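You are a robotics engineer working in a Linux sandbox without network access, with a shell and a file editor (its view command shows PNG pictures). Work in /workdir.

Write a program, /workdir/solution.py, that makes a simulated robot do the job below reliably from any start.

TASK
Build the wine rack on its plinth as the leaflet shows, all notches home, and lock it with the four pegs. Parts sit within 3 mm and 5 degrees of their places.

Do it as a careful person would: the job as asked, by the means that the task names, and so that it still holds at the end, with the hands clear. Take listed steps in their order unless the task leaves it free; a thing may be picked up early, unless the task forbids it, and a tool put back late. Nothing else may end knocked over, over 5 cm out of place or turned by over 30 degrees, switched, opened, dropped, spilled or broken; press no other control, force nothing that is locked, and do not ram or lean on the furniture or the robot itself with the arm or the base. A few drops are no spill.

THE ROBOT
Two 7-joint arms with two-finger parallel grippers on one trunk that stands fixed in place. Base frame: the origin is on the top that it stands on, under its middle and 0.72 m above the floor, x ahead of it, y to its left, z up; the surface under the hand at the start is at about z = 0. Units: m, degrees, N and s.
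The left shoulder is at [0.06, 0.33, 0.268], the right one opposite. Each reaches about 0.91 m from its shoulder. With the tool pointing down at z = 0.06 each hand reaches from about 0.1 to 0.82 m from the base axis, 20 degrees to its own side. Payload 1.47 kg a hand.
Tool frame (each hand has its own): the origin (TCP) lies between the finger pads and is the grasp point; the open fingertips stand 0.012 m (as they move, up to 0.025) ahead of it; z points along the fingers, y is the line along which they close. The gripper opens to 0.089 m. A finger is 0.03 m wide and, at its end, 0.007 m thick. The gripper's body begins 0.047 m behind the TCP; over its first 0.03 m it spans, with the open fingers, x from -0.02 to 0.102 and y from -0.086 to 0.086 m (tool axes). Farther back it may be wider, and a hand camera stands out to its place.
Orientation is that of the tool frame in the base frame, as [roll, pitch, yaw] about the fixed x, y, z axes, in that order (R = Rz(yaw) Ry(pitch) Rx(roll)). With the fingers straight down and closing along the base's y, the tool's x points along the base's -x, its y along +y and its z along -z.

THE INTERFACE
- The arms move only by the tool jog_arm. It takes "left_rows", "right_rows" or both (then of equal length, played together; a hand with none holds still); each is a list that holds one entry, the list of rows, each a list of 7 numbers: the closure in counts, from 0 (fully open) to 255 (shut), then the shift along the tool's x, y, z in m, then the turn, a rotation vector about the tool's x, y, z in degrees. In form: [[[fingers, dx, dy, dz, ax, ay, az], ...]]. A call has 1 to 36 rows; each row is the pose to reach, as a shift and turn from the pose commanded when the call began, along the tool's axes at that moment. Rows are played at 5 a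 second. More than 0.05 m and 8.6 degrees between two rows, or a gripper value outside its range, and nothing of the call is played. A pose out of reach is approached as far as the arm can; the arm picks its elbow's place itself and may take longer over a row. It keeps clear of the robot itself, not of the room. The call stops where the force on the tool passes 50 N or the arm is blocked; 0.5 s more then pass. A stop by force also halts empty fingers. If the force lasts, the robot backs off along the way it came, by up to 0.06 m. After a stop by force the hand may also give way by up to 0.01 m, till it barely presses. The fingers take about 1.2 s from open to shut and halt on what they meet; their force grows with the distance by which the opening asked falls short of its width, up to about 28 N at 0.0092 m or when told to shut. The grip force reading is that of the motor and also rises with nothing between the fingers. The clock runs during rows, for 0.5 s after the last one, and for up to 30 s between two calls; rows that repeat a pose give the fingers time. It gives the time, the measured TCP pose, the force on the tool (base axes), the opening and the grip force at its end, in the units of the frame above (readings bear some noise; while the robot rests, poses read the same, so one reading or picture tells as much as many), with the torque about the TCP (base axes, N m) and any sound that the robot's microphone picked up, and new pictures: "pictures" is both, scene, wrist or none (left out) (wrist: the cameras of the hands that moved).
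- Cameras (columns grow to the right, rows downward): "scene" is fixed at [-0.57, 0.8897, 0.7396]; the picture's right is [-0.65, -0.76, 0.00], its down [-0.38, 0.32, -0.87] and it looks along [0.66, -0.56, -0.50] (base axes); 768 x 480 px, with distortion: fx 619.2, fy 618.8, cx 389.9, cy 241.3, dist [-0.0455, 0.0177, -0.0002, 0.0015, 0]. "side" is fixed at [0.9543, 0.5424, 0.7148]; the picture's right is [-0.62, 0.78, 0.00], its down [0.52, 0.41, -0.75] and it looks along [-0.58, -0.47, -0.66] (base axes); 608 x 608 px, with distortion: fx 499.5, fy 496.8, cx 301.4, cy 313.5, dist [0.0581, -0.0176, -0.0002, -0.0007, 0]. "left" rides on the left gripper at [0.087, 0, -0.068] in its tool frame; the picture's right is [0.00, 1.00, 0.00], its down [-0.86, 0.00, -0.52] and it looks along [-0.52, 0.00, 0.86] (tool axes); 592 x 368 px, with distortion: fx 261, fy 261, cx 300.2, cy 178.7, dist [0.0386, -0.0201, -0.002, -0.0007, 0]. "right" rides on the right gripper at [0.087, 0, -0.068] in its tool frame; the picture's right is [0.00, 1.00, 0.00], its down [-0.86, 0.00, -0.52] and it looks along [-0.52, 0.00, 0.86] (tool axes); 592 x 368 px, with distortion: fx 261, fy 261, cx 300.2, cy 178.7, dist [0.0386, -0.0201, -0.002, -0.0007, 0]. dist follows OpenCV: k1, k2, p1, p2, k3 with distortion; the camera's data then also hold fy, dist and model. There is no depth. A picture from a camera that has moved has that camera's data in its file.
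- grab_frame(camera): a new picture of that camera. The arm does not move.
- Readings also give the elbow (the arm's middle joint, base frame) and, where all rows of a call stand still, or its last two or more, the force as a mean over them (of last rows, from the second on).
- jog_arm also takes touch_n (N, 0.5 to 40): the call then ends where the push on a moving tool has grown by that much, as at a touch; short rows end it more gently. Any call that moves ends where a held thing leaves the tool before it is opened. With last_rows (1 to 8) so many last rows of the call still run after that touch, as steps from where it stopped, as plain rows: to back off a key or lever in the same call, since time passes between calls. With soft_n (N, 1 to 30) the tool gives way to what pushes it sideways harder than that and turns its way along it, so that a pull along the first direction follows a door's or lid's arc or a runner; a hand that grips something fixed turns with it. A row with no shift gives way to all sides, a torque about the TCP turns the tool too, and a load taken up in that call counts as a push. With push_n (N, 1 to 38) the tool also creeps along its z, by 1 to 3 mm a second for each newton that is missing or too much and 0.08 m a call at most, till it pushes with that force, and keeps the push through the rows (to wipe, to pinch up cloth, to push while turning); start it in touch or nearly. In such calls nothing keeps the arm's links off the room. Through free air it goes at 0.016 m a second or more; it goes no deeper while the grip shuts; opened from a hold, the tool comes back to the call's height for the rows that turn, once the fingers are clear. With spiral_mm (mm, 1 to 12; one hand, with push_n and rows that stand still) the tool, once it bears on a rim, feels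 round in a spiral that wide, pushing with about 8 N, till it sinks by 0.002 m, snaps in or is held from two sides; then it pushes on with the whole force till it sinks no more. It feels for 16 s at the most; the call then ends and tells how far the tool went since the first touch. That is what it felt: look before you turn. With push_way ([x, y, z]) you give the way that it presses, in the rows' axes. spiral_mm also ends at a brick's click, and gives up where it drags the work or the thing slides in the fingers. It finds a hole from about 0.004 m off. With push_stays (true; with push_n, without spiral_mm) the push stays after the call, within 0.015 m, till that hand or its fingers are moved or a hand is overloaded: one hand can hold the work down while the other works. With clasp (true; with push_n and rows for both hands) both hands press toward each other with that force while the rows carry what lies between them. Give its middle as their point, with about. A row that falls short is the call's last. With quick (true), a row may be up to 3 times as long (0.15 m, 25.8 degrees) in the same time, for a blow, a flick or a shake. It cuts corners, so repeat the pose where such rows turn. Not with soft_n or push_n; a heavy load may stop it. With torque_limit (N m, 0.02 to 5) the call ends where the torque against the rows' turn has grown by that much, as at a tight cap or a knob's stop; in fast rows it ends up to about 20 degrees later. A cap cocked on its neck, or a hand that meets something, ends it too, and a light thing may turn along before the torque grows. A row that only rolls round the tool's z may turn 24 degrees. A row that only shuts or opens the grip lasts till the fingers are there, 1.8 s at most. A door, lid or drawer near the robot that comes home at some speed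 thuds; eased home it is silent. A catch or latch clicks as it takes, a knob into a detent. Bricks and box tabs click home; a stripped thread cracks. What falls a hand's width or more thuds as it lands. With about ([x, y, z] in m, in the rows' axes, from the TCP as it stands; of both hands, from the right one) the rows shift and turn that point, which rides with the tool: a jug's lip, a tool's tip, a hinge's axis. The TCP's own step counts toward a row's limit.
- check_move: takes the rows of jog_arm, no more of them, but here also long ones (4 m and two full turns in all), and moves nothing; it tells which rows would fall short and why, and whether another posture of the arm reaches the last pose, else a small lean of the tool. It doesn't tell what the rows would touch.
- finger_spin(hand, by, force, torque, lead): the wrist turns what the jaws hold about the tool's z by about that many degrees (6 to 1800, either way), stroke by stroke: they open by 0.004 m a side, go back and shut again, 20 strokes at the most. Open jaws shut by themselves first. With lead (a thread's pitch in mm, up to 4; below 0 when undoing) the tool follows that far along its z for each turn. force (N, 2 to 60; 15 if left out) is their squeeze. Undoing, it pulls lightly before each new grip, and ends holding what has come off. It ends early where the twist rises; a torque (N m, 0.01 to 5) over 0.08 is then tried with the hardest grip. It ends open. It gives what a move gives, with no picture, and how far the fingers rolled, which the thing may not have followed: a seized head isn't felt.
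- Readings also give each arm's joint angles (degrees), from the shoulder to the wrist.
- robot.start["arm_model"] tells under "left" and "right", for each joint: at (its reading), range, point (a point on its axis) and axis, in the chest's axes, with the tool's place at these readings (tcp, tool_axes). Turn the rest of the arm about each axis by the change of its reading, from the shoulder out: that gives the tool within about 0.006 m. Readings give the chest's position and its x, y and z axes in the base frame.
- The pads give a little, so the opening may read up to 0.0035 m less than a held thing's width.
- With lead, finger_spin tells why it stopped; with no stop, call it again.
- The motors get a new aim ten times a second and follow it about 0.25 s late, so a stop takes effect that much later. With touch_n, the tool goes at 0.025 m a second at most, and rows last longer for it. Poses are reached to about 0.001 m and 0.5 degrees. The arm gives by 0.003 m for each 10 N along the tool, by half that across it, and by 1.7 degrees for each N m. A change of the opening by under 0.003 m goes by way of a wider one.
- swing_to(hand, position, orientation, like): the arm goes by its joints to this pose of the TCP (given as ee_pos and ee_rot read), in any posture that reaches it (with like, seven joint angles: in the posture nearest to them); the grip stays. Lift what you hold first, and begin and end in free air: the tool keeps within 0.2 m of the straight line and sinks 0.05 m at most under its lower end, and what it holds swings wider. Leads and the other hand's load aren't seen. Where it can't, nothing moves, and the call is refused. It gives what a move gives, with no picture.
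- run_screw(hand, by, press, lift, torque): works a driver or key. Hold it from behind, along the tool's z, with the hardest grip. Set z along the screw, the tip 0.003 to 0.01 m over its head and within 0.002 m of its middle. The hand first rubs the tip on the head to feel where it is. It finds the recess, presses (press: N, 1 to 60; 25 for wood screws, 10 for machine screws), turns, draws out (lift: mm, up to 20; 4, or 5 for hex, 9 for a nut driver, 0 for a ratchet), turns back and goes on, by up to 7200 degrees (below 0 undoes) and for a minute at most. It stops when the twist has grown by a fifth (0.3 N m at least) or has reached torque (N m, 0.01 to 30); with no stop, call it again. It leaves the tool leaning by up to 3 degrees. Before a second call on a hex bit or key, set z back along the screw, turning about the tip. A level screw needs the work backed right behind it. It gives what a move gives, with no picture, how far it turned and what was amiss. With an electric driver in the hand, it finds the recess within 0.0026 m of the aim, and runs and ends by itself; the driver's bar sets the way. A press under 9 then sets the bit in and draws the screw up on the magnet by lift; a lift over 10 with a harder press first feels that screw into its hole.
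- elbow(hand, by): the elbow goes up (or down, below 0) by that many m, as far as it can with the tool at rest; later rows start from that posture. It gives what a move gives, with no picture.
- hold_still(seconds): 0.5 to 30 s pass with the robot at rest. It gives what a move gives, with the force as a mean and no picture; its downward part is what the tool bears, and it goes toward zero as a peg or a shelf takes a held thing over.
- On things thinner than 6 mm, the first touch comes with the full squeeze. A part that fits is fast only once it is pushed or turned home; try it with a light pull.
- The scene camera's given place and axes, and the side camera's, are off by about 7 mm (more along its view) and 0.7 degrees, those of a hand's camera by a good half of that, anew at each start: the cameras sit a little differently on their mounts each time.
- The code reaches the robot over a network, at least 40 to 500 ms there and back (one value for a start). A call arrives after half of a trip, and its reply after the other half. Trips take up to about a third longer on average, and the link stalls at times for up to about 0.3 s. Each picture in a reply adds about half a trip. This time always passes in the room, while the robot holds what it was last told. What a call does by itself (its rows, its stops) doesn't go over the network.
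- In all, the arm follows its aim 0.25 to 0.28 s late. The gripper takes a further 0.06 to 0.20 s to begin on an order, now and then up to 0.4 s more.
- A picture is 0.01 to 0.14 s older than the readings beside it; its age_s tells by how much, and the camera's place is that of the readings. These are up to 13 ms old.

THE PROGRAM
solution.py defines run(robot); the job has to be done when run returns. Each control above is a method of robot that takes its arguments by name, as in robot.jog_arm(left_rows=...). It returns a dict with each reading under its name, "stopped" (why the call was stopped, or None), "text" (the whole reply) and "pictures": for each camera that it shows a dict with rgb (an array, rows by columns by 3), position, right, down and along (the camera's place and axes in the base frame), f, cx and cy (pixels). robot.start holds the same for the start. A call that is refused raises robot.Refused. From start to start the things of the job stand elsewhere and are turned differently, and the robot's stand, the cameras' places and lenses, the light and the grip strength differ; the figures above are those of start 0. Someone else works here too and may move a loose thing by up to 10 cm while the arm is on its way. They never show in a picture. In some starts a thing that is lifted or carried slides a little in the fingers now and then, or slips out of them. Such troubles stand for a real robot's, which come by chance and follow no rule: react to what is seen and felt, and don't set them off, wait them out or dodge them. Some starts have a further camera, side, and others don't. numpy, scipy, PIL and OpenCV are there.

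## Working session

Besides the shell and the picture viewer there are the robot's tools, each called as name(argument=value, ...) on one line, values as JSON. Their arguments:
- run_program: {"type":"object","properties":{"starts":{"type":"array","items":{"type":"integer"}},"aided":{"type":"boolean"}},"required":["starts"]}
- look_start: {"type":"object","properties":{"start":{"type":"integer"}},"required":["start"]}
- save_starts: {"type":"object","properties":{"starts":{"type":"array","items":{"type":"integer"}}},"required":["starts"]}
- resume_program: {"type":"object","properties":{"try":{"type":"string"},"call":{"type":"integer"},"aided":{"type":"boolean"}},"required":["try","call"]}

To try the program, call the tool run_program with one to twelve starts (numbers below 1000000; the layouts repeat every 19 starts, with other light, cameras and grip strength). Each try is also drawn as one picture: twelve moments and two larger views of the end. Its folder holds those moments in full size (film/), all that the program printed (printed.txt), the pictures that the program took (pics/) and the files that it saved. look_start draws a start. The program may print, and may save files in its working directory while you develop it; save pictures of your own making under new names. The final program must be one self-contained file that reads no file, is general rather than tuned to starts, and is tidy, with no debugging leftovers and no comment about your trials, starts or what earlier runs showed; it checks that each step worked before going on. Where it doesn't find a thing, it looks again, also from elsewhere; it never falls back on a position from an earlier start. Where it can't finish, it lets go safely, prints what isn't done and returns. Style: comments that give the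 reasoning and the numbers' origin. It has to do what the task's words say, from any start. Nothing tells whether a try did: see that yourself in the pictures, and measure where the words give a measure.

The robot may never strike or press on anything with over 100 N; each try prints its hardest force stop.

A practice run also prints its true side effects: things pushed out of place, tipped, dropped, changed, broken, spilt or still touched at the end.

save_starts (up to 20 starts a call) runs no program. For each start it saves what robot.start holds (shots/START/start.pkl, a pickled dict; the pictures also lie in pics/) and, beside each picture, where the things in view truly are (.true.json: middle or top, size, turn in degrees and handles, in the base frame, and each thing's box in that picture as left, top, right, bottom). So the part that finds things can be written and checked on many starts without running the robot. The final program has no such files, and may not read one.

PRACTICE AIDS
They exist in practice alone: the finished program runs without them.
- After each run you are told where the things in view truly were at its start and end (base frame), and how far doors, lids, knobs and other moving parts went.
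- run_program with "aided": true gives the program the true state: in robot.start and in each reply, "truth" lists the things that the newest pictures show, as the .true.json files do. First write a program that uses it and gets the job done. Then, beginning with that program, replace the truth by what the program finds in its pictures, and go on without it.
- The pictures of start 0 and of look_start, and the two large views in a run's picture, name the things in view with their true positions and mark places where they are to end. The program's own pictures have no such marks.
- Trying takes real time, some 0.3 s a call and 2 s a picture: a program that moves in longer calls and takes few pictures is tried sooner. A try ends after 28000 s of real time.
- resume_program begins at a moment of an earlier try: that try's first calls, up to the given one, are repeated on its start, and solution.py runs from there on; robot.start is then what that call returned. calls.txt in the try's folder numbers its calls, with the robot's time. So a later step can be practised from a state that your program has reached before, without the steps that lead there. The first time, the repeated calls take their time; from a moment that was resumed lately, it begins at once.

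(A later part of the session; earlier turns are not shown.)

```bash
cd /workdir && ls && wc -l src/*.py
```

```text
dev
dumptruth.py
pics
runs
shots
solution.py
src
src_018
src_022
start0
v
    93 src/10_math.py
    92 src/20_kin.py
   217 src/30_shapes.py
   408 src/40_motion.py
   334 src/50_sight.py
   205 src/55_find.py
   329 src/60_watch.py
   364 src/70_plan.py
   276 src/80_work.py
   171 src/85_build.py
    11 src/90_run.py
  2500 total
```

```bash
cd /workdir && cat src/40_motion.py
```

```text
# ---------------------------------------------------------------- the robot's own shape, as balls (x, y, z, radius)

OPEN = 0.0888
# The camera mast between the arms: foot, bracket and the pole that leans backward.
MAST = np.array([(0, 0, z, r) for z, r in ((0.008, 0.052), (0.034, 0.051), (0.06, 0.04))]
                + [(x, y, 0.09, 0.016) for x in np.arange(-0.009, 0.06, 0.016) for y in (-0.017, 0, 0.017)]
                + [(x, 0, 0.095, 0.04) for x in (-0.1, -0.07, -0.04)]
                + [(-0.26 * (z - 0.12), 0, z, 0.03) for z in np.arange(0.12, 0.8, 0.035)])


def tip_ahead(gap):
    """How far the fingertips stand ahead of the TCP: each swings on a 55 mm link, upright at an 18 mm gap."""
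    return math.sqrt(0.055 ** 2 - (gap / 2 - 0.009) ** 2) - 0.0299


def counts_for(gap):
    return float(np.clip(255 * (1 - gap / 0.089), 0, 255))


def finger_boxes(gap):
    """Pads (7 mm thick), their backs (13 mm) and the knuckles, in the tool's frame."""
    tip, g = tip_ahead(gap), gap / 2
    sizes = ((0.016, g, g + 0.007, tip - 0.040, tip), (0.010, g, g + 0.013, tip - 0.040, tip - 0.011),
             (0.015, g + 0.002, g + 0.018, tip - 0.070, tip - 0.037), (0.009, g + 0.01, g + 0.036, tip - 0.07, tip - 0.046))
    return np.array([[(-x, x), sorted((s * y0, s * y1)), (z0, z1)] for x, y0, y1, z0, z1 in sizes for s in (-1, 1)])


@functools.lru_cache(256)
def hand_balls(gap):
    tip, g = tip_ahead(gap), gap / 2
    balls = [(0.092, 0, -0.083, 0.024), (0.06, 0, -0.105, 0.014), (-0.045, 0, -0.09, 0.023), (-0.045, 0, -0.11, 0.023)]
    for s in (-1, 1):
        balls += [(x, s * (g + 0.0035), tip - back, 0.0035) for x in (-0.012, -0.004, 0.004, 0.012)
                  for back in (0.0035, 0.011, 0.02, 0.03)]
        balls += [(x, s * (g + 0.006), tip - back, 0.0015) for x in (-0.014, 0.014) for back in (0.0012, 0.009, 0.018)]
        balls += [(x, s * (g + 0.007), tip - back, 0.0065) for x in (-0.004, 0.004) for back in (0.016, 0.026, 0.036)]
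        balls += [(x, s * (g + 0.0115), tip - back, 0.002) for x in (-0.0085, 0.0085) for back in (0.0125, 0.021)]
        balls += [(x, s * (g + 0.010), tip - back, 0.010) for x in (-0.006, 0.006) for back in (0.047, 0.06)]
        balls += [(0, s * (g + 0.026), tip - 0.058, 0.011), (0, s * (0.042 + 0.6 * g), -0.045, 0.018)]
        balls += [(x, s * y, -0.062, 0.018) for x in (-0.013, 0.013) for y in (0.013, 0.039)]
        balls += [(0, s * 0.021, z, 0.037) for z in (-0.095, -0.135)]
    return np.array(balls)


def arm_balls(arm):
    """Balls on the links at zero, and the link of each. The joint housings bulge to one side by up to 0.13 m.

    The rows are for the right arm. The left one is its mirror image, as the way of its first axis shows."""
    shoulder, elbow, wrist = arm.points[[1, 3, 5]]
    rows = [(0, shoulder, 0, (-0.005, 0.07), 0, 0.056), (1, shoulder, 0, (0, 0.072), 0.065, 0.053),
            (1, shoulder, 0, (0, 0.072), 0.13, 0.053), (1, shoulder, 0, (0,), 0.185, 0.050),
            (2, shoulder, 0.015, (0,), 0.24, 0.050), (2, elbow, 0, (0.01, -0.04, -0.085), 0, 0.055),
            (3, elbow, -0.045, (0, -0.075), 0.045, 0.055), (3, elbow, -0.0775, (0, -0.04), 0.095, 0.052),
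            (4, wrist, 0, (0,), -0.18, 0.046), (4, wrist, 0, (-0.01,), -0.125, 0.046),
            (4, wrist, 0, (-0.045,), -0.065, 0.047), (4, wrist, 0, (0, -0.055), 0, 0.047),
            (5, wrist, -0.04, (0,), 0, 0.046), (5, wrist, -0.076, (0,), -0.01, 0.05),
            (5, wrist, -0.076, (0,), 0.04, 0.045), (5, wrist, -0.076, (0,), 0.085, 0.05)]
    side = arm.axes[0, 2]
    balls = np.array([(link, *(origin + (x, side * y, z)), r) for link, origin, x, ys, z, r in rows for y in ys])
    return balls[:, 1:], balls[:, 0].astype(int)


def column_balls(arm):
    """A shoulder and the column under it, with its flange and the plugs behind it."""
    x, y, _ = arm.shoulder
    return np.array([(x, y, z, 0.052) for z in np.arange(0.02, 0.24, 0.035)] + [(x - 0.07, y, 0.02, 0.03), (*arm.shoulder, 0.07)]
                    + [(x + 0.052 * math.cos(a), y + 0.052 * math.sin(a), 0, 0.013) for a in np.arange(0, 6.2, 0.35)])


def between_balls(centres, radii, balls):
    """Least gap of each set of balls (n, m, 3) from fixed balls."""
    square = (centres ** 2).sum(-1)[..., None] + (balls[:, :3] ** 2).sum(-1) - 2 * centres @ balls[:, :3].T
    return (np.sqrt(np.maximum(square, 0)) - radii[:, None] - balls[:, 3]).min((1, 2))


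class Trouble(Exception):
    """A step did not work; the text says what was seen or felt."""


class Mover:
    """Moves the arms through a room of known bodies without touching them."""

    ROOM = 0.022  # kept free on the way: the balls' fit, the bodies' places and the arm's lag are each good to 7 mm

    def __init__(self, robot):
        self.robot, self.last = robot, robot.start
        chest = pose(robot.start["chest position"], np.round(robot.start["chest axes"]).T)
        self.arms = {h: Arm(robot.start["arm_model"][h], chest) for h in HANDS}
        self.arm_balls = {h: arm_balls(self.arms[h]) for h in HANDS}
        columns = {h: column_balls(self.arms[h]) for h in HANDS}
        self.trunk = np.vstack([MAST, *columns.values()])
        # The robot itself stops a hand about 27 mm short of either column. Only an arm's own links may come nearer.
        self.fixed = {h: np.vstack([MAST, columns[h], columns[other(h)] + (0, 0, 0, 0.027)]) for h in HANDS}
        self.barred = np.vstack(list(self.fixed.values()))
        self.counts = {h: counts_for(self.gap(h)) for h in HANDS}
        self.held = {h: None for h in HANDS}  # (body, its pose in the tool's frame)
        self.bodies, self.lost = [], []  # a lost thing keeps the pose where it was last known
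        self.shunned = []  # (hand, posture) that were planned for and did not work out
        self.random = np.random.default_rng(0)

    # ---- readings

    def tool(self, hand):
        rotation = Rotation.from_euler("xyz", self.last[hand + "_ee_rot"], degrees=True).as_matrix()
        return pose(self.last[hand + "_ee_pos"], rotation)

    def joints(self, hand):
        return np.array(self.last[hand + "_joint angles"], float)

    def gap(self, hand):
        return float(self.last[hand + "_finger_gap"])

    def force(self, hand):
        return np.array(self.last[hand + "_wrist_force"], float)

    def torque(self, hand):
        return np.array(self.last[hand + "_ft_torque"], float)

    def record(self, reply):
        """Keeps a call's readings, and breaks off the step if they show that a load is gone."""
        self.last = reply
        for hand, load in self.held.items():
            if load and (self.gap(hand) < 0.004 or "%s hand): the held thing left" % hand in (reply["stopped"] or "")):
                load[0].pose, self.held[hand] = self.tool(hand) @ load[1], None
                self.lose(load[0])
                raise Trouble("the %s slipped out of the %s hand" % (load[0], hand))

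    def lose(self, body):
        self.bodies.remove(body)
        self.lost.append(body)

    @contextlib.contextmanager
    def attempt(self, hand, posture):
        """Sees to it that a posture which leads to trouble is not planned for again."""
        try:
            yield
        except Trouble:
            self.shunned.append((hand, posture))
            raise

    # ---- clearance

    def balls(self, hand, postures, gap=None, load=None):
        """Centres (n, m, 3) and radii of an arm's balls, with the hand and its load; and how many are the arm's."""
        links = self.arms[hand].links(postures)
        on_arm, link = self.arm_balls[hand]
        on_tool = hand_balls(self.gap(hand) if gap is None else gap)
        if load is not None:
            carried = load[0].shape.balls
            on_tool = np.vstack([on_tool, np.c_[apply(load[1], carried[:, :3]), carried[:, 3]]])
        tools = links[:, 6] @ self.arms[hand].tool
        centres = [np.einsum("nmij,mj->nmi", links[:, link, :3, :3], on_arm[:, :3]) + links[..., :3, 3][:, link],
                   apply_all(tools, on_tool[:, :3])]
        return np.concatenate(centres, 1), np.r_[on_arm[:, 3], on_tool[:, 3]], len(on_arm)

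    def balls_now(self, hand):
        centres, radii, _ = self.balls(hand, self.joints(hand), load=self.held[hand])
        return np.c_[centres[0], radii]

    def gaps(self, centres, radii, skip=()):
        """The least gap of each set of balls (n, m, 3) from the bodies that are in neither hand; 40 mm at most."""
        least = np.full(len(centres), 0.04)
        low, high = centres.min((0, 1)), centres.max((0, 1))
        middle, span = (low + high) / 2, np.linalg.norm(high - low) / 2 + radii.max() + 0.04
        for body in self.bodies:
            if body in skip or any(h and body is h[0] for h in self.held.values()):
                continue
            where, shape = body.pose, body.shape
            local = (middle - where[:3, 3]) @ where[:3, :3]
            if np.maximum(shape.low - local, local - shape.high).max() < span:
                local = (centres - where[:3, 3]) @ where[:3, :3]
                which, ball = np.nonzero(np.maximum(shape.low - local, local - shape.high).max(-1) < radii + 0.04)
                np.minimum.at(least, which, shape.distance(local[which, ball]) - radii[ball])
        return least

    def clearance(self, hand, postures, gap=None, load=None, skip=(), idle=False, grow=1.0):
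        """For each posture the least gap to the bodies, the robot's fixed parts and, with `idle`, the other arm."""
        centres, radii, on_arm = self.balls(hand, postures, gap, load)
        link = self.arm_balls[hand][1]
        least = self.gaps(centres, radii * grow, (*skip, load and load[0]))
        outer = np.r_[link >= 2, np.ones(len(radii) - on_arm, bool)]
        least = np.minimum(least, between_balls(centres[:, outer], radii[outer] * grow, self.fixed[hand]))
        for own in np.flatnonzero(link <= 1):  # the hand and its load against the arm's own shoulder and upper arm
            gaps = np.linalg.norm(centres[:, on_arm:] - centres[:, own, None], axis=-1) - radii[on_arm:] - radii[own]
            least = np.minimum(least, gaps.min(1))
        if idle:  # 8 mm more, since the robot refuses a way that its own check finds too near
            least = np.minimum(least, between_balls(centres, radii, self.balls_now(other(hand))) - 0.008)
        return least

    # ---- ways by the joints

    @staticmethod
    def steps(a, b):
        """Postures from a to b, about 20 mm apart at the hand."""
        count = int(abs(b - a) @ (0.6, 0.6, 0.5, 0.5, 0.3, 0.3, 0.2) / 1.5) + 2
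        return np.linspace(a, b, count)

    def route(self, hand, start, goal, load=None, idle=False):
        """Postures by which to get from one to another with straight joint moves, or None.

        The direct way is tried first, then ways over raised, drawn-in postures, then over random ones."""
        gaps = functools.partial(self.clearance, hand, load=load, idle=idle)
        ends = gaps(np.array([start, goal]))
        if ends[1] < 0:
            return None
        nodes, known = [start, goal], {}
        floors = [min(self.ROOM, end - 0.002) for end in ends]  # a tight end may be left, but not made tighter

        def free(i, j):
            if (i, j) not in known:
                way = self.steps(nodes[i], nodes[j])
                along = np.minimum(np.arange(len(way)) / 5, 1)
                need = self.ROOM - np.maximum((self.ROOM - floors[i]) * (1 - along), (self.ROOM - floors[j]) * (1 - along[::-1]))
                quarters = [k for k in (2, 0, 1, 3) if k < len(way)]
                known[i, j] = known[j, i] = all((gaps(way[k::4]) >= need[k::4]).all() for k in quarters)
            return known[i, j]

        for attempt in range(4):
            if attempt:
                extra = self._detours(hand, start, goal, attempt > 1)
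                nodes += list(extra[gaps(extra) >= self.ROOM])
                floors += [self.ROOM] * (len(nodes) - len(floors))
            for _ in range(40):
                path = self._shortest(np.array(nodes), known)
                if path is None:
                    break
                if all(free(i, j) for i, j in zip(path, path[1:])):
                    return [nodes[i] for i in path]
        return None

    def _detours(self, hand, start, goal, scattered):
        """Raised and drawn-in postures over the way between two others."""
        bends = (-5, 85), (-25, 115), (-45, 135), (10, 60)
        extra = [[q[0], lean, 0, bend, q[4] * (not scattered), 180 - lean - bend, q[6]]
                 for q in np.linspace(start, goal, 3) for lean, bend in bends]
        if scattered:
            extra = np.array(extra * 2) + self.random.normal(size=(24, 7)) * (25, 12, 0, 12, 10, 20, 50)
        extra = np.clip(extra, self.arms[hand].limits[:, 0] + 8, self.arms[hand].limits[:, 1] - 8)
        extra[:, 5] = np.clip(extra[:, 5], 30, 135)
        return extra

    @staticmethod
    def _shortest(nodes, known):
        """The shortest chain from node 0 to node 1 over links that are not known to be blocked."""
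        cost = np.linalg.norm((nodes[:, None] - nodes) * (1, 1, 1, 1, 0.5, 0.5, 0.3), axis=-1) + 15
        for (i, j), free in known.items():
            if not free:
                cost[i, j] = np.inf
        total, before = np.r_[0, np.full(len(nodes) - 1, np.inf)], np.zeros(len(nodes), int)
        for _ in range(5):
            reach = total[:, None] + cost
            better = reach.min(0) < total
            total[better], before[better] = reach.min(0)[better], reach.argmin(0)[better]
        if not np.isfinite(total[1]):
            return None
        path = [1]
        while path[-1]:
            path.append(before[path[-1]])
        return path[::-1]

    def retire(self, hand, balls):
        """Takes an arm to a drawn-in or raised posture that is well clear of some balls, on its own side if it can."""
        self.withdraw(hand)
        now, load = self.joints(hand), self.held[hand]
        bends = [(-40, 125), (-20, 110), (-55, 120), (0, 120), (-25, 75), (0, 75)] + [(-30, 45), (0, 45)] * (load is None)
        rests = np.array([(q1, lean, 0, bend, 0, min(180 - lean - bend, 130), np.clip(now[6], -100, 100))
                          for q1 in range(-110, 71, 20) for lean, bend in bends], float)
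        rests = rests[self.clearance(hand, rests, load=load, idle=True) > 0.025]
        centres, radii, _ = self.balls(hand, rests, load=load)
        shoulder = (self.arm_balls[hand][1] < 2).sum()  # this can only turn, so it is judged apart from the rest
        room = np.minimum(between_balls(centres[:, :shoulder], radii[:shoulder], balls), 0.05)
        room += np.minimum(between_balls(centres[:, shoulder:], radii[shoulder:], balls), 0.16)
        rests = rests[np.argsort(abs(rests - now).sum(1) / 4000 + np.maximum(rests[:, 0], 0) / 2000 - room)]
        for rest in rests[np.sort(np.unique(rests[:, 0], return_index=True)[1])][:6]:  # the best for each heading
            way = self.route(hand, now, rest, load, idle=True)
            if way is not None:
                return self.follow(hand, way)
        return None

    def clear_way(self, hand, goal, then, sight):
        """A route to a posture, with the other arm taken off it, off the postures `then` and off the balls `sight`."""
        load, idle = self.held[hand], other(hand)
        way = self.route(hand, self.joints(hand), goal, load)
        if way is None:
            return None
        postures = np.vstack([goal, *then] + [self.steps(a, b)[::2] for a, b in zip(way, way[1:])])
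        centres, radii, _ = self.balls(hand, postures, load=load)
        big = radii > 0.006
        swept = np.c_[centres[:, big].reshape(-1, 3), np.tile(radii[big], len(centres))]
        swept = swept[np.unique(np.round(swept / 0.025), axis=0, return_index=True)[1]]  # one ball to a 25 mm cell
        swept = np.vstack([swept, *sight])
        if between_balls(*self.balls(idle, self.joints(idle), load=self.held[idle])[:2], swept)[0] < 0.06:
            self.retire(idle, swept)
        room = between_balls(centres, radii, self.balls_now(idle))
        if room[:len(then) + 1].min() < 0.012:
            return None
        return way if room.min() > 0.03 else self.route(hand, self.joints(hand), goal, load, idle=True)

    def go(self, hand, goal, then=(), sight=(), yields=True):
        """Takes an arm to a posture. If the other arm `yields`, it makes way for that and the postures in `then`."""
        self.withdraw(hand)
        if yields:
            way = self.clear_way(hand, goal, then, sight)
            if way is None:  # this arm may be what hems the other in, or be in a corner itself
                self.retire(hand, self.balls_now(other(hand)))
                way = self.clear_way(hand, goal, then, sight)
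        else:
            way = self.route(hand, self.joints(hand), goal, self.held[hand], idle=True)
        if way is None:
            self.shunned.append((hand, goal))
            raise Trouble("no free way for the %s arm" % hand)
        self.follow(hand, way)

    def withdraw(self, hand):
        """A hand that is close to things first leaves them in a straight line: along the fingers, or a load upward."""
        load, tool = self.held[hand], self.tool(hand)
        best, way = self.clearance(hand, self.joints(hand), load=load)[0] + 0.002, None
        directions = [Z, unit(Z - tool[:3, 2])] if load else [-tool[:3, 2], unit(Z - tool[:3, 2]), Z]
        for distance, direction in itertools.product((0.04, 0.08), directions):
            if best > 0.014:
                break
            postures = self.line_postures(hand, [shift(*(direction * distance * s)) @ tool for s in (0.3, 0.6, 1)], self.joints(hand))
            gaps = [-1] if postures is None else self.clearance(hand, postures, load=load)
            if gaps[-1] > best and min(gaps) > min(best, 0.003) - 0.003:
                best, way = gaps[-1], direction * distance
        if way is not None:
            self.slide(hand, way, pace=0.015)

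    def follow(self, hand, way):
        for a, b in zip(way, way[1:]):
            self._swing(hand, a, b)

    def _swing(self, hand, a, b):
        """One straight joint move, in hops. From afar the robot's solver may miss the posture that is asked for and
        take another, the more so the straighter the wrist is. A hop of a few degrees that it refuses is jogged."""
        if abs(a - b).max() < 0.3:
            return
        way = np.linspace(a, b, 9)
        tools = self.arms[hand].forward(way)
        arc, turned = tools[:, :3, 3], sum(apart(s, t)[1] for s, t in zip(tools, tools[1:]))
        bulge = np.linalg.norm(arc - np.linspace(arc[0], arc[-1], 9), axis=1).max()
        short = max(turned, abs(a - b).max()) < np.clip(1.6 * min(a[5], b[5]), 30, 95)
        if short and bulge < 0.12 and arc[:, 2].min() > arc[[0, -1], 2].min() - 0.03:  # well inside swing_to's bounds
            angles = Rotation.from_matrix(tools[-1, :3, :3]).as_euler("xyz", degrees=True)
            try:
                self.record(self.robot.swing_to(hand=hand, position=arc[-1].tolist(), orientation=angles.tolist(), like=b.tolist()))
            except self.robot.Refused:
                self.note("  refused", a, b)
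                short = abs(a - b).max() < 12
                if short:
                    self.line(hand, tools[-1])
            if short:
                if self.last["stopped"] or abs(self.joints(hand) - b).max() > 35:
                    self.shunned.append((hand, b))
                    raise Trouble("the %s arm did not get to its posture: %s" % (hand, self.last["stopped"]))
                return
        self._swing(hand, a, way[4])
        self._swing(hand, way[4], b)

    # ---- straight moves of the tool

    def line_postures(self, hand, tools, near=None):
        """Postures that follow tool poses without a jump, or None."""
        out = []
        for tool in tools:
            q = self.arms[hand].posture(tool, out[-1] if out else near)
            if q is None or (out and abs(q - out[-1]).max() > 45):
                return None
            out.append(q)
        return np.array(out)

    def jog(self, hand, changes, **options):
        """Plays changes of the tool's pose (twists from where the call begins). Returns why it ended early, or None."""
        rows = [[self.counts[hand], *v[:3].tolist(), *np.degrees(v[3:]).tolist()] for v in changes]
        self.record(self.robot.jog_arm(**{hand + "_rows": [rows]}, **options))
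        return self.last["stopped"] or ("out of reach" if "out of reach" in self.last["text"] else None)

    def step(self, hand, change=np.eye(4), gap=None, pace=0.03, rest=0, **options):
        """Moves the tool straight by a change of pose in its own axes, `pace` metres to a row."""
        if gap is not None:
            self.counts[hand] = counts_for(gap)
        v = untwist(change)
        count = min(36 - rest, max(1, math.ceil(max(np.linalg.norm(v[:3]) / pace, np.linalg.norm(v[3:]) / math.radians(6)))))
        return self.jog(hand, [v * min(i, count) / count for i in range(1, count + rest + 1)], **options)

    def line(self, hand, target, **options):
        """The same, to a pose. Counting from the measured pose takes out the arm's own lasting error."""
        return self.step(hand, inverse(self.tool(hand)) @ target, **options)

    def slide(self, hand, way, **options):
        """The same, by a shift in the base's axes."""
        return self.line(hand, shift(*way) @ self.tool(hand), **options)

    def creep(self, hand, target, away, distances, **options):
        """Nears a pose in stages, from the direction `away`.

        Each move ends about 0.5 mm off at random, on top of a lasting error. So each stage corrects by ever less
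        of what the one before has shown, which comes to the mean of them all."""
        planned = None
        for number, distance in enumerate(distances, 1):
            start = self.tool(hand) if planned is None else blend(planned, self.tool(hand), 1 / number)
            planned = shift(*(away * distance)) @ target
            stopped = self.step(hand, inverse(start) @ planned, **options)
            if stopped:
                return stopped
        return None
```

```bash
cd /workdir && cat src/60_watch.py
```

```text
# ---------------------------------------------------------------- looking about

FLAT = play(15, 15, 0.2, 0.1, 0.1, 5)  # a thing that lies flat on the table
PROPPED = play(10, 10, 3, 1.5, 2.5, 4)  # a part, which may rest on a holder with one end
ROLLED = play(5, 5, 5, 15, 15, 1)  # a peg
ANYHOW = play(8, 8, 8, 8, 4, 4)  # a part that has fallen
SEATED = play(0.4, 0.4, 0.3, 0.4, 0.1, 0.2)  # a part in the rack, as far as the play in the notches allows
KIT = {LEAFLET: 1, PLINTH: 1, PANEL: 4, RAIL: 6, RUNNER: 2, BAR: 2, BLOCK: 1, **dict.fromkeys(HOLDERS, 1), PEG: 4}


def freedom(shape):
    return ROLLED if shape is PEG else PROPPED if shape in LAYERS else FLAT


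def resting(body):
    """Weights for seeing once more a thing whose height and lean are known."""
    return about(play(10, 10, 0.5, 0.5, 0.5, 5), pose(rotation=body.pose[:3, :3]))


def out_of_bounds(*boxes):
    """A body that no picture shows, to keep the arms off places where unknown things may be."""
    return Body(Shape("unseen", None, [], boxes), np.eye(4))


class Watcher(Mover):
    """Takes pictures with the hands' cameras and keeps the list of bodies true to them."""

    def __init__(self, robot):
        super().__init__(robot)
        self.cameras = {h: Camera() for h in HANDS}
        self.views = []  # those taken since a thing was last moved
        self.bench = None

    def all(self, shape):
        return [body for body in self.bodies if body.shape is shape]

    @property
    def plinth(self):
        return next(body for body in self.bodies + self.lost if body.shape is PLINTH)

    def look(self, hand):
        picture = self.robot.grab_frame(camera=hand)["pictures"][hand]
        behind_wrist = (self.arm_balls[hand][1] < 4).sum()
        centres, radii, _ = self.balls(other(hand), self.joints(other(hand)))
        balls = np.vstack([self.trunk, np.c_[centres[0], radii], self.balls_now(hand)[:behind_wrist]])
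        view = View(picture, self.cameras[hand], self.tool(hand), self.gap(hand), balls)
        self.views.append(view)
        for holder, load in self.held.items():
            if load:
                load[0].pose = (view.tool if holder == hand else self.tool(holder)) @ load[1]
        return view

    def visible(self):
        return [body for body in self.bodies if body.shape.colour]

    def best_fit(self, body, starts, views, weights, reach):
        """Fits a body from several poses, till one fit is plainly right, and leaves it at the best."""
        best = None
        for start in starts:
            body.pose = start
            match = fit({body: (start, weights)}, views, self.visible(), reach)[body]
            merit = match.share + 0.3 * match.weakest - 8 / (match.count + 1)  # a few marks find edges anywhere
            if best is None or merit > best[0]:
                best = merit, match, body.pose
            if match.share > 0.66 and match.weakest > 0.55 and match.count > 50:
                break
        _, match, body.pose = best
        return match

    def measure(self, body, views, weights, reach=6, guesses=()):
        """Fits a body to fresh views, from where it should be and from any other guesses at its pose.

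        Returns whether they show it near one of these, or None if too little of it is in sight to tell."""
        before = body.pose
        match = self.best_fit(body, [before, *guesses], views, weights, reach)
        self.note("  measure", body.shape.name, *match, inverse(before) @ body.pose)
        seen = None if match.count < 15 else bool(match.share > 0.42 and match.weakest > 0.25)  # good: 0.6 and 0.45
        if not seen:
            body.pose = before
        return seen

    def viewpoints(self, hand, points, sights, skip):
        """Postures with a free sight on some points, whose middle then lies 10 degrees over the picture's, clear of
        the fingers. A sight is the heading and the tilt of the view, a turn of the picture, and a distance."""
        mount, middle = self.cameras[hand].mount, np.mean(points, 0)
        lean = math.degrees(math.asin(-mount[0, 2])) - 10
        for heading, tilt, roll, distance in sights:
            slant = turn(Z, heading) @ turn(Y, -tilt) @ turn(Z, roll)
            tool = slant @ DOWN @ turn(Y, lean)
            eye = middle + distance * slant[:3, 2]
            tool[:3, 3] = eye - tool[:3, :3] @ mount[:3, 3]
            q = self.arms[hand].posture(tool)
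            if q is None or abs(q[4]) > 100 or self.clearance(hand, q, load=self.held[hand])[0] < 0.025:
                continue
            lines = np.linspace(eye, points, 16)[:-2].reshape(-1, 3)
            gaps = [body.distance(lines).min() for body in self.bodies if body.shape.colour and body not in skip]
            if min(*gaps, between_balls(lines[None], np.zeros(len(lines)), self.trunk)[0]) > 0.008:
                yield q, eye

    def look_at(self, point, distance, roll=0, tilts=(0, 20, 35, 50), hands=None, skip=(), headings=None):
        """A view of a point from about that far, by the nearer hand if it can; None if there is no way."""
        for hand in hands or sorted(HANDS, key=lambda h: np.linalg.norm(point - self.arms[h].shoulder)):
            outward = math.degrees(math.atan2(*(point - self.arms[hand].shoulder)[1::-1]))
            bearings = np.subtract(headings, outward) if headings else (0, 50, -50, 100, -100)
            sights = [(outward + bearing, tilt, roll + more - bearing, distance) for tilt in tilts
                      for bearing in (bearings if tilt else (0,)) for more in (0, 40, -40, 80, -80, 180)]
            for q, eye in itertools.islice(self.viewpoints(hand, point[None], sights, skip), 3):
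                with contextlib.suppress(Trouble):
                    self.go(hand, q, sight=np.c_[np.linspace(eye, point, 5)[:4], np.linspace(0.05, 0.4 * distance, 4)])
                    return self.look(hand)
        return None

    def lookouts(self, hand, points, normal, postures):
        """Postures from which the other hand can watch some points along a normal while this one goes through some
        postures. A hand's own camera looks along what it holds and can't tell a slide from a tilt; from the side,
        both show."""
        watcher, heading = other(hand), math.degrees(math.atan2(normal[1], normal[0]))
        centres, radii, on_arm = self.balls(hand, postures, load=self.held[hand])
        swept = np.c_[centres.reshape(-1, 3), np.tile(radii, len(centres))]
        arm = np.c_[centres[0], radii][:on_arm]
        options = itertools.product((0, 22, -22, 40, -40, 55, -55), (62, 50, 74, 38), (0, 90, -90, 180), (0.27, 0.35, 0.46, 0.6))
        options = sorted(options, key=lambda o: (o[0] / 35) ** 2 + ((o[1] - 62) / 22) ** 2 + abs(o[2]) / 400 + o[3] / 0.1)
        sights = [(heading + side + o[0], *o[1:]) for o in options for side in (0, 180)]
        for q, eye in self.viewpoints(watcher, points, sights, [self.held[hand][0]] + [b for b in self.bodies if b.base]):
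            lines = np.linspace(eye, points, 12).reshape(1, -1, 3)
            if between_balls(*self.balls(watcher, q)[:2], swept)[0] > 0.04:
                if between_balls(lines, np.zeros(lines.shape[1]), arm)[0] > 0.01:
                    yield q

    # ---- the first survey

    def find_room(self):
        """Finds the bench, and with it the wall. Till then the hands only rise, draw in and turn where they are."""
        for hand in HANDS:
            self.slide(hand, max(0.32 - self.tool(hand)[2, 3], 0.005) * Z, gap=OPEN, pace=0.04)  # the leaflet is 0.265 m tall
            out = (self.tool(hand)[:3, 3] - self.arms[hand].shoulder) * (1, 1, 0)
            inward = -unit(out) * max(np.linalg.norm(out) - 0.48, 0)  # farther out, not every turn can be reached
            self.slide(hand, inward + (0.42 - self.tool(hand)[2, 3]) * Z, pace=0.04)
            self.look(hand)
        for lean in (0, -25):  # the second round looks farther out
            for hand in HANDS:
                centre, arm = self.tool(hand)[:3, 3], self.arms[hand]
                postures = [arm.posture(flat(*centre, yaw) @ DOWN @ turn(Y, lean), self.joints(hand)) for yaw in (180, 90, -90, 0)]
                postures = sorted((q for q in postures if q is not None), key=lambda q: q[6] * -np.sign(self.joints(hand)[6]))
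                for q in postures:
                    if self.clearance(hand, self.steps(self.joints(hand), q), idle=True).min() > 0.01:
                        self._swing(hand, self.joints(hand), q)
                        self.look(hand)
            for camera in self.cameras.values():
                camera.learn_table([view for view in self.views if view.camera is camera])
            where = find_bench(self.views)
            if where is not None:
                self.bench = Body(BENCH, where)
                fit({self.bench: (where, FLAT)}, self.views, [], 12)
                self.bodies.append(self.bench)
                return
        raise Trouble("the bench was not found")

    def scan(self, number):
        """Pictures of the whole bench from about 0.42 m; each round takes them from other places and sides."""
        step = (0, 0.08, -0.08)[number % 3]
        spots = [apply(self.bench.pose, (x + step, y * (-1) ** i + step / 2, 0))
                 for i, x in enumerate((-0.46, -0.16, 0.14, 0.44)) for y in (-0.19, 0.13)]
        for i, spot in enumerate(spots):
            self.look_at(spot, 0.44, (60, -60, 150)[(i + number) % (3 if number else 2)])

    def adopt(self, shape, views, frame, half):
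        """Adds the things of a kind that are still missing, as far as the views show them within a rectangle."""
        known = [b for b in self.lying_about() if shape is PEG or b.shape not in HOLDERS]
        lost = [b for b in self.lost if b.shape is shape]
        if shape is PEG:
            found = peg_candidates(views, frame, half, known)
        elif shape in LAYERS and lost:
            found = self.find_tumbled(shape, views, frame, half)
        else:
            found = upright_candidates(shape, views, frame, half, known, KIT[shape] + 2)
        if shape is HOLDERS[2] and self.all(PANEL):  # the panels hide most of their holder, so it is sought under them
            middle = np.mean([panel.middle for panel in self.all(PANEL)], 0)
            found.append((flat(*middle[:2], 0, yaw_of(self.all(PANEL)[0].pose) + 90), 0.3))
        # Real things score 0.45 or more and 0.6 of their marks find an edge; holders are dark and mostly covered.
        least_score, least_share = (0.2, 0.35) if shape in HOLDERS + (LEAFLET,) else (0.35, 0.58 if shape is PEG else 0.45)
        for where, score in sorted(found, key=lambda c: -c[1]):
            if len(self.all(shape)) >= KIT[shape] or score < least_score:
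                break
            body = Body(shape, where)
            if self.overlaps(body):
                continue
            first = shape is PLINTH and not any(camera.known for camera in self.cameras.values())
            share, count, _ = fit({body: (where, freedom(shape))}, views, known + [self.bench], 5 if shape in LAYERS else 9, first)[body]
            self.note("found", body, score, share, count)
            if share > least_share and count >= 30 and not self.overlaps(body):
                if lost:  # it stays the same body, with what is built on it and what is known of it
                    found_again = min(lost, key=lambda b: np.linalg.norm(b.middle - body.middle))
                    found_again.pose, body = body.pose, found_again
                    lost.remove(body)
                    self.lost.remove(body)
                self.bodies.append(body)

    def find_tumbled(self, shape, views, frame, half):
        """A list of the best pose for one more part of a kind and its score, if its edges bear that out."""
        found = tumbled_candidates(shape, views, frame, half, self.visible(), self.random)
        starts = [where for where, score in found if score > 0.1]
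        if not starts:
            return []
        body = Body(shape, starts[0])
        match = self.best_fit(body, starts, views, ANYHOW, 9)
        self.note("tumbled", shape.name, len(starts), found[0][1], *match, body.pose)
        if match.share < 0.55 or match.weakest < 0.4 or match.count < 80:  # wrong ones get a share of 0.5
            return []
        poses = body.pose, body.pose @ shift(z=shape.high[2]) @ turn(X, 180)
        if shape is PANEL:  # it has no top or bottom
            return [(max(poses, key=lambda where: where[2, 2]), match.share)]
        # Most edges fit either way up. Of the telling ones, 0.65 find an edge the right way up and 0.3 the wrong.
        probes = [Body(shape.telling, where) for where in poses]
        shares = [fit({probe: (probe.pose, SEATED)}, views, self.visible(), 3)[probe].share for probe in probes]
        self.note("  way up", shares)
        return [(poses[np.argmax(shares)], match.share)] * int(max(shares) > 0.5)

    def note(self, *what):
        pass

    def overlaps(self, body):
        """Whether the core of a body lies inside one that it could be mistaken for."""
        core = apply(body.pose, body.shape.balls[:, :3] if body.shape in LAYERS + (PEG,) else body.shape.boxes.mean(2))
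        return any(b.distance(core).min() < (0 if b.shape is PEG else -0.002) for b in self.lying_about()
                   if b is not body and (b.shape.colour == "grey") == (body.shape.colour == "grey"))

    def lying_about(self):
        """The things on the bench that are in neither hand."""
        held = [load[0] for load in self.held.values() if load]
        return [b for b in self.bodies if b.shape in KIT and b not in held and b.base not in self.lost]

    def settle(self, views):
        """Fits all things and both cameras' mounts together."""
        seen = self.visible()
        priors = {b: (flat(*b.pose[:2, 3], 0, yaw_of(b.pose)) if freedom(b.shape) is FLAT else b.pose, freedom(b.shape)) for b in seen}
        return fit(priors, views, seen, 5, cameras=True)

    def survey(self):
        """Finds every thing of the job. Till then the arms keep above the tallest there could be."""
        unseen = out_of_bounds((0.215, 2, -2, 2, -1, 0.275), (-2, 2, -2, 2, -1, 0.12))
        self.bodies.append(unseen)
        self.find_room()
        for number in range(3):
            self.scan(number)
            for shape, count in KIT.items():
                if len(self.all(shape)) < count:
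                    self.adopt(shape, self.views, self.bench.pose, (0.65, 0.39))
                    if shape in (PLINTH, BLOCK) and self.all(PLINTH):
                        self.settle(self.views)
            missing = [shape.name for shape, count in KIT.items() if len(self.all(shape)) < count and shape.colour != "grey"]
            if not missing:
                break
        if not self.all(LEAFLET) or not self.all(PLINTH):
            raise Trouble("not found: " + ", ".join(missing))
        self.bodies.remove(unseen)
        # The mounts' turn and shift can only be told apart with near pictures too, taken from opposite sides.
        for hand in HANDS:
            ends = [apply(self.plinth.pose, (s * 0.12, 0, PLINTH_TOP)) for s in (-1, 1)]
            end = min(ends, key=lambda point: np.linalg.norm(point - self.arms[hand].shoulder))
            for roll, tilts in ((80, (0, 20, 35, 50)), (-100, (0, 20, 35, 50)), (180, (35, 50))):
                self.look_at(end, 0.21, roll, tilts, [hand])
        self.settle(self.views)
        for camera in self.cameras.values():
            camera.known = True

    # ---- things that are not where they were

    def review(self):
        """Fits the loose things to the latest views, and gives up as lost those that should show there and don't."""
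        for body in self.lying_about():
            if body.base is None and body.shape in LAYERS + (PLINTH, PEG):
                before = body.pose
                share, count, weakest = fit({body: (before, resting(body))}, self.views, self.visible(), 4)[body]
                self.note("  review", body, share, count, weakest, inverse(before) @ body.pose)
                if count < 60:
                    body.pose = before
                elif share < 0.4 or weakest < 0.2:
                    body.pose = before
                    self.lose(body)

    def look_around(self, point):
        """Takes views of a place from above and from four sides, as far as the arms reach."""
        self.look_at(point, 0.38, skip=self.lying_about())
        for heading in (0, 90, 180, 270):
            self.look_at(point, 0.36, 0, (38, 25), skip=self.lying_about(), headings=[heading + a for a in (0, 25, -25)])

    def take_stock(self):
        """Finds what is lost in the latest views, and what else they show to have moved. Returns what was found."""
        found = []
        for number in range(6):
            missing = list(self.lost)
            for shape in {body.shape: None for body in missing}:
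                self.adopt(shape, self.views, self.bench.pose, (0.65, 0.39))
            found += [body for body in missing if body not in self.lost]
            if number and self.lost == missing:
                break
            self.review()
        return found

    def search(self):
        """Looks for the lost things: around where they were last known, then all over the bench, and closely where
        they turn up. Meanwhile the arms keep above a standing panel's height."""
        for hand in HANDS:
            self.withdraw(hand)
            if not self.held[hand] and self.clearance(hand, self.joints(hand), OPEN, idle=True)[0] > 0.005:
                self.step(hand, gap=OPEN)  # out of the picture's middle
        unseen = out_of_bounds((-2, 2, -2, 2, -1, 0.11))
        self.bodies.append(unseen)
        self.views, found, visited, scans = [], [], [], 0
        try:
            while len(visited) < 5:
                places = [body.middle * (1, 1, 0) + 0.03 * Z for body in self.lost + found]
                places = [place for place in places if all(np.linalg.norm(place - seen) > 0.14 for seen in visited)]
                if places:
                    visited.append(places[0])
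                    self.look_around(places[0])
                elif self.lost and scans < 3:
                    self.scan(scans)
                    scans += 1
                else:
                    break
                found += self.take_stock()
        finally:
            self.bodies.remove(unseen)
        if self.lost:
            raise Trouble("not found again: " + ", ".join(body.shape.name for body in self.lost))
```

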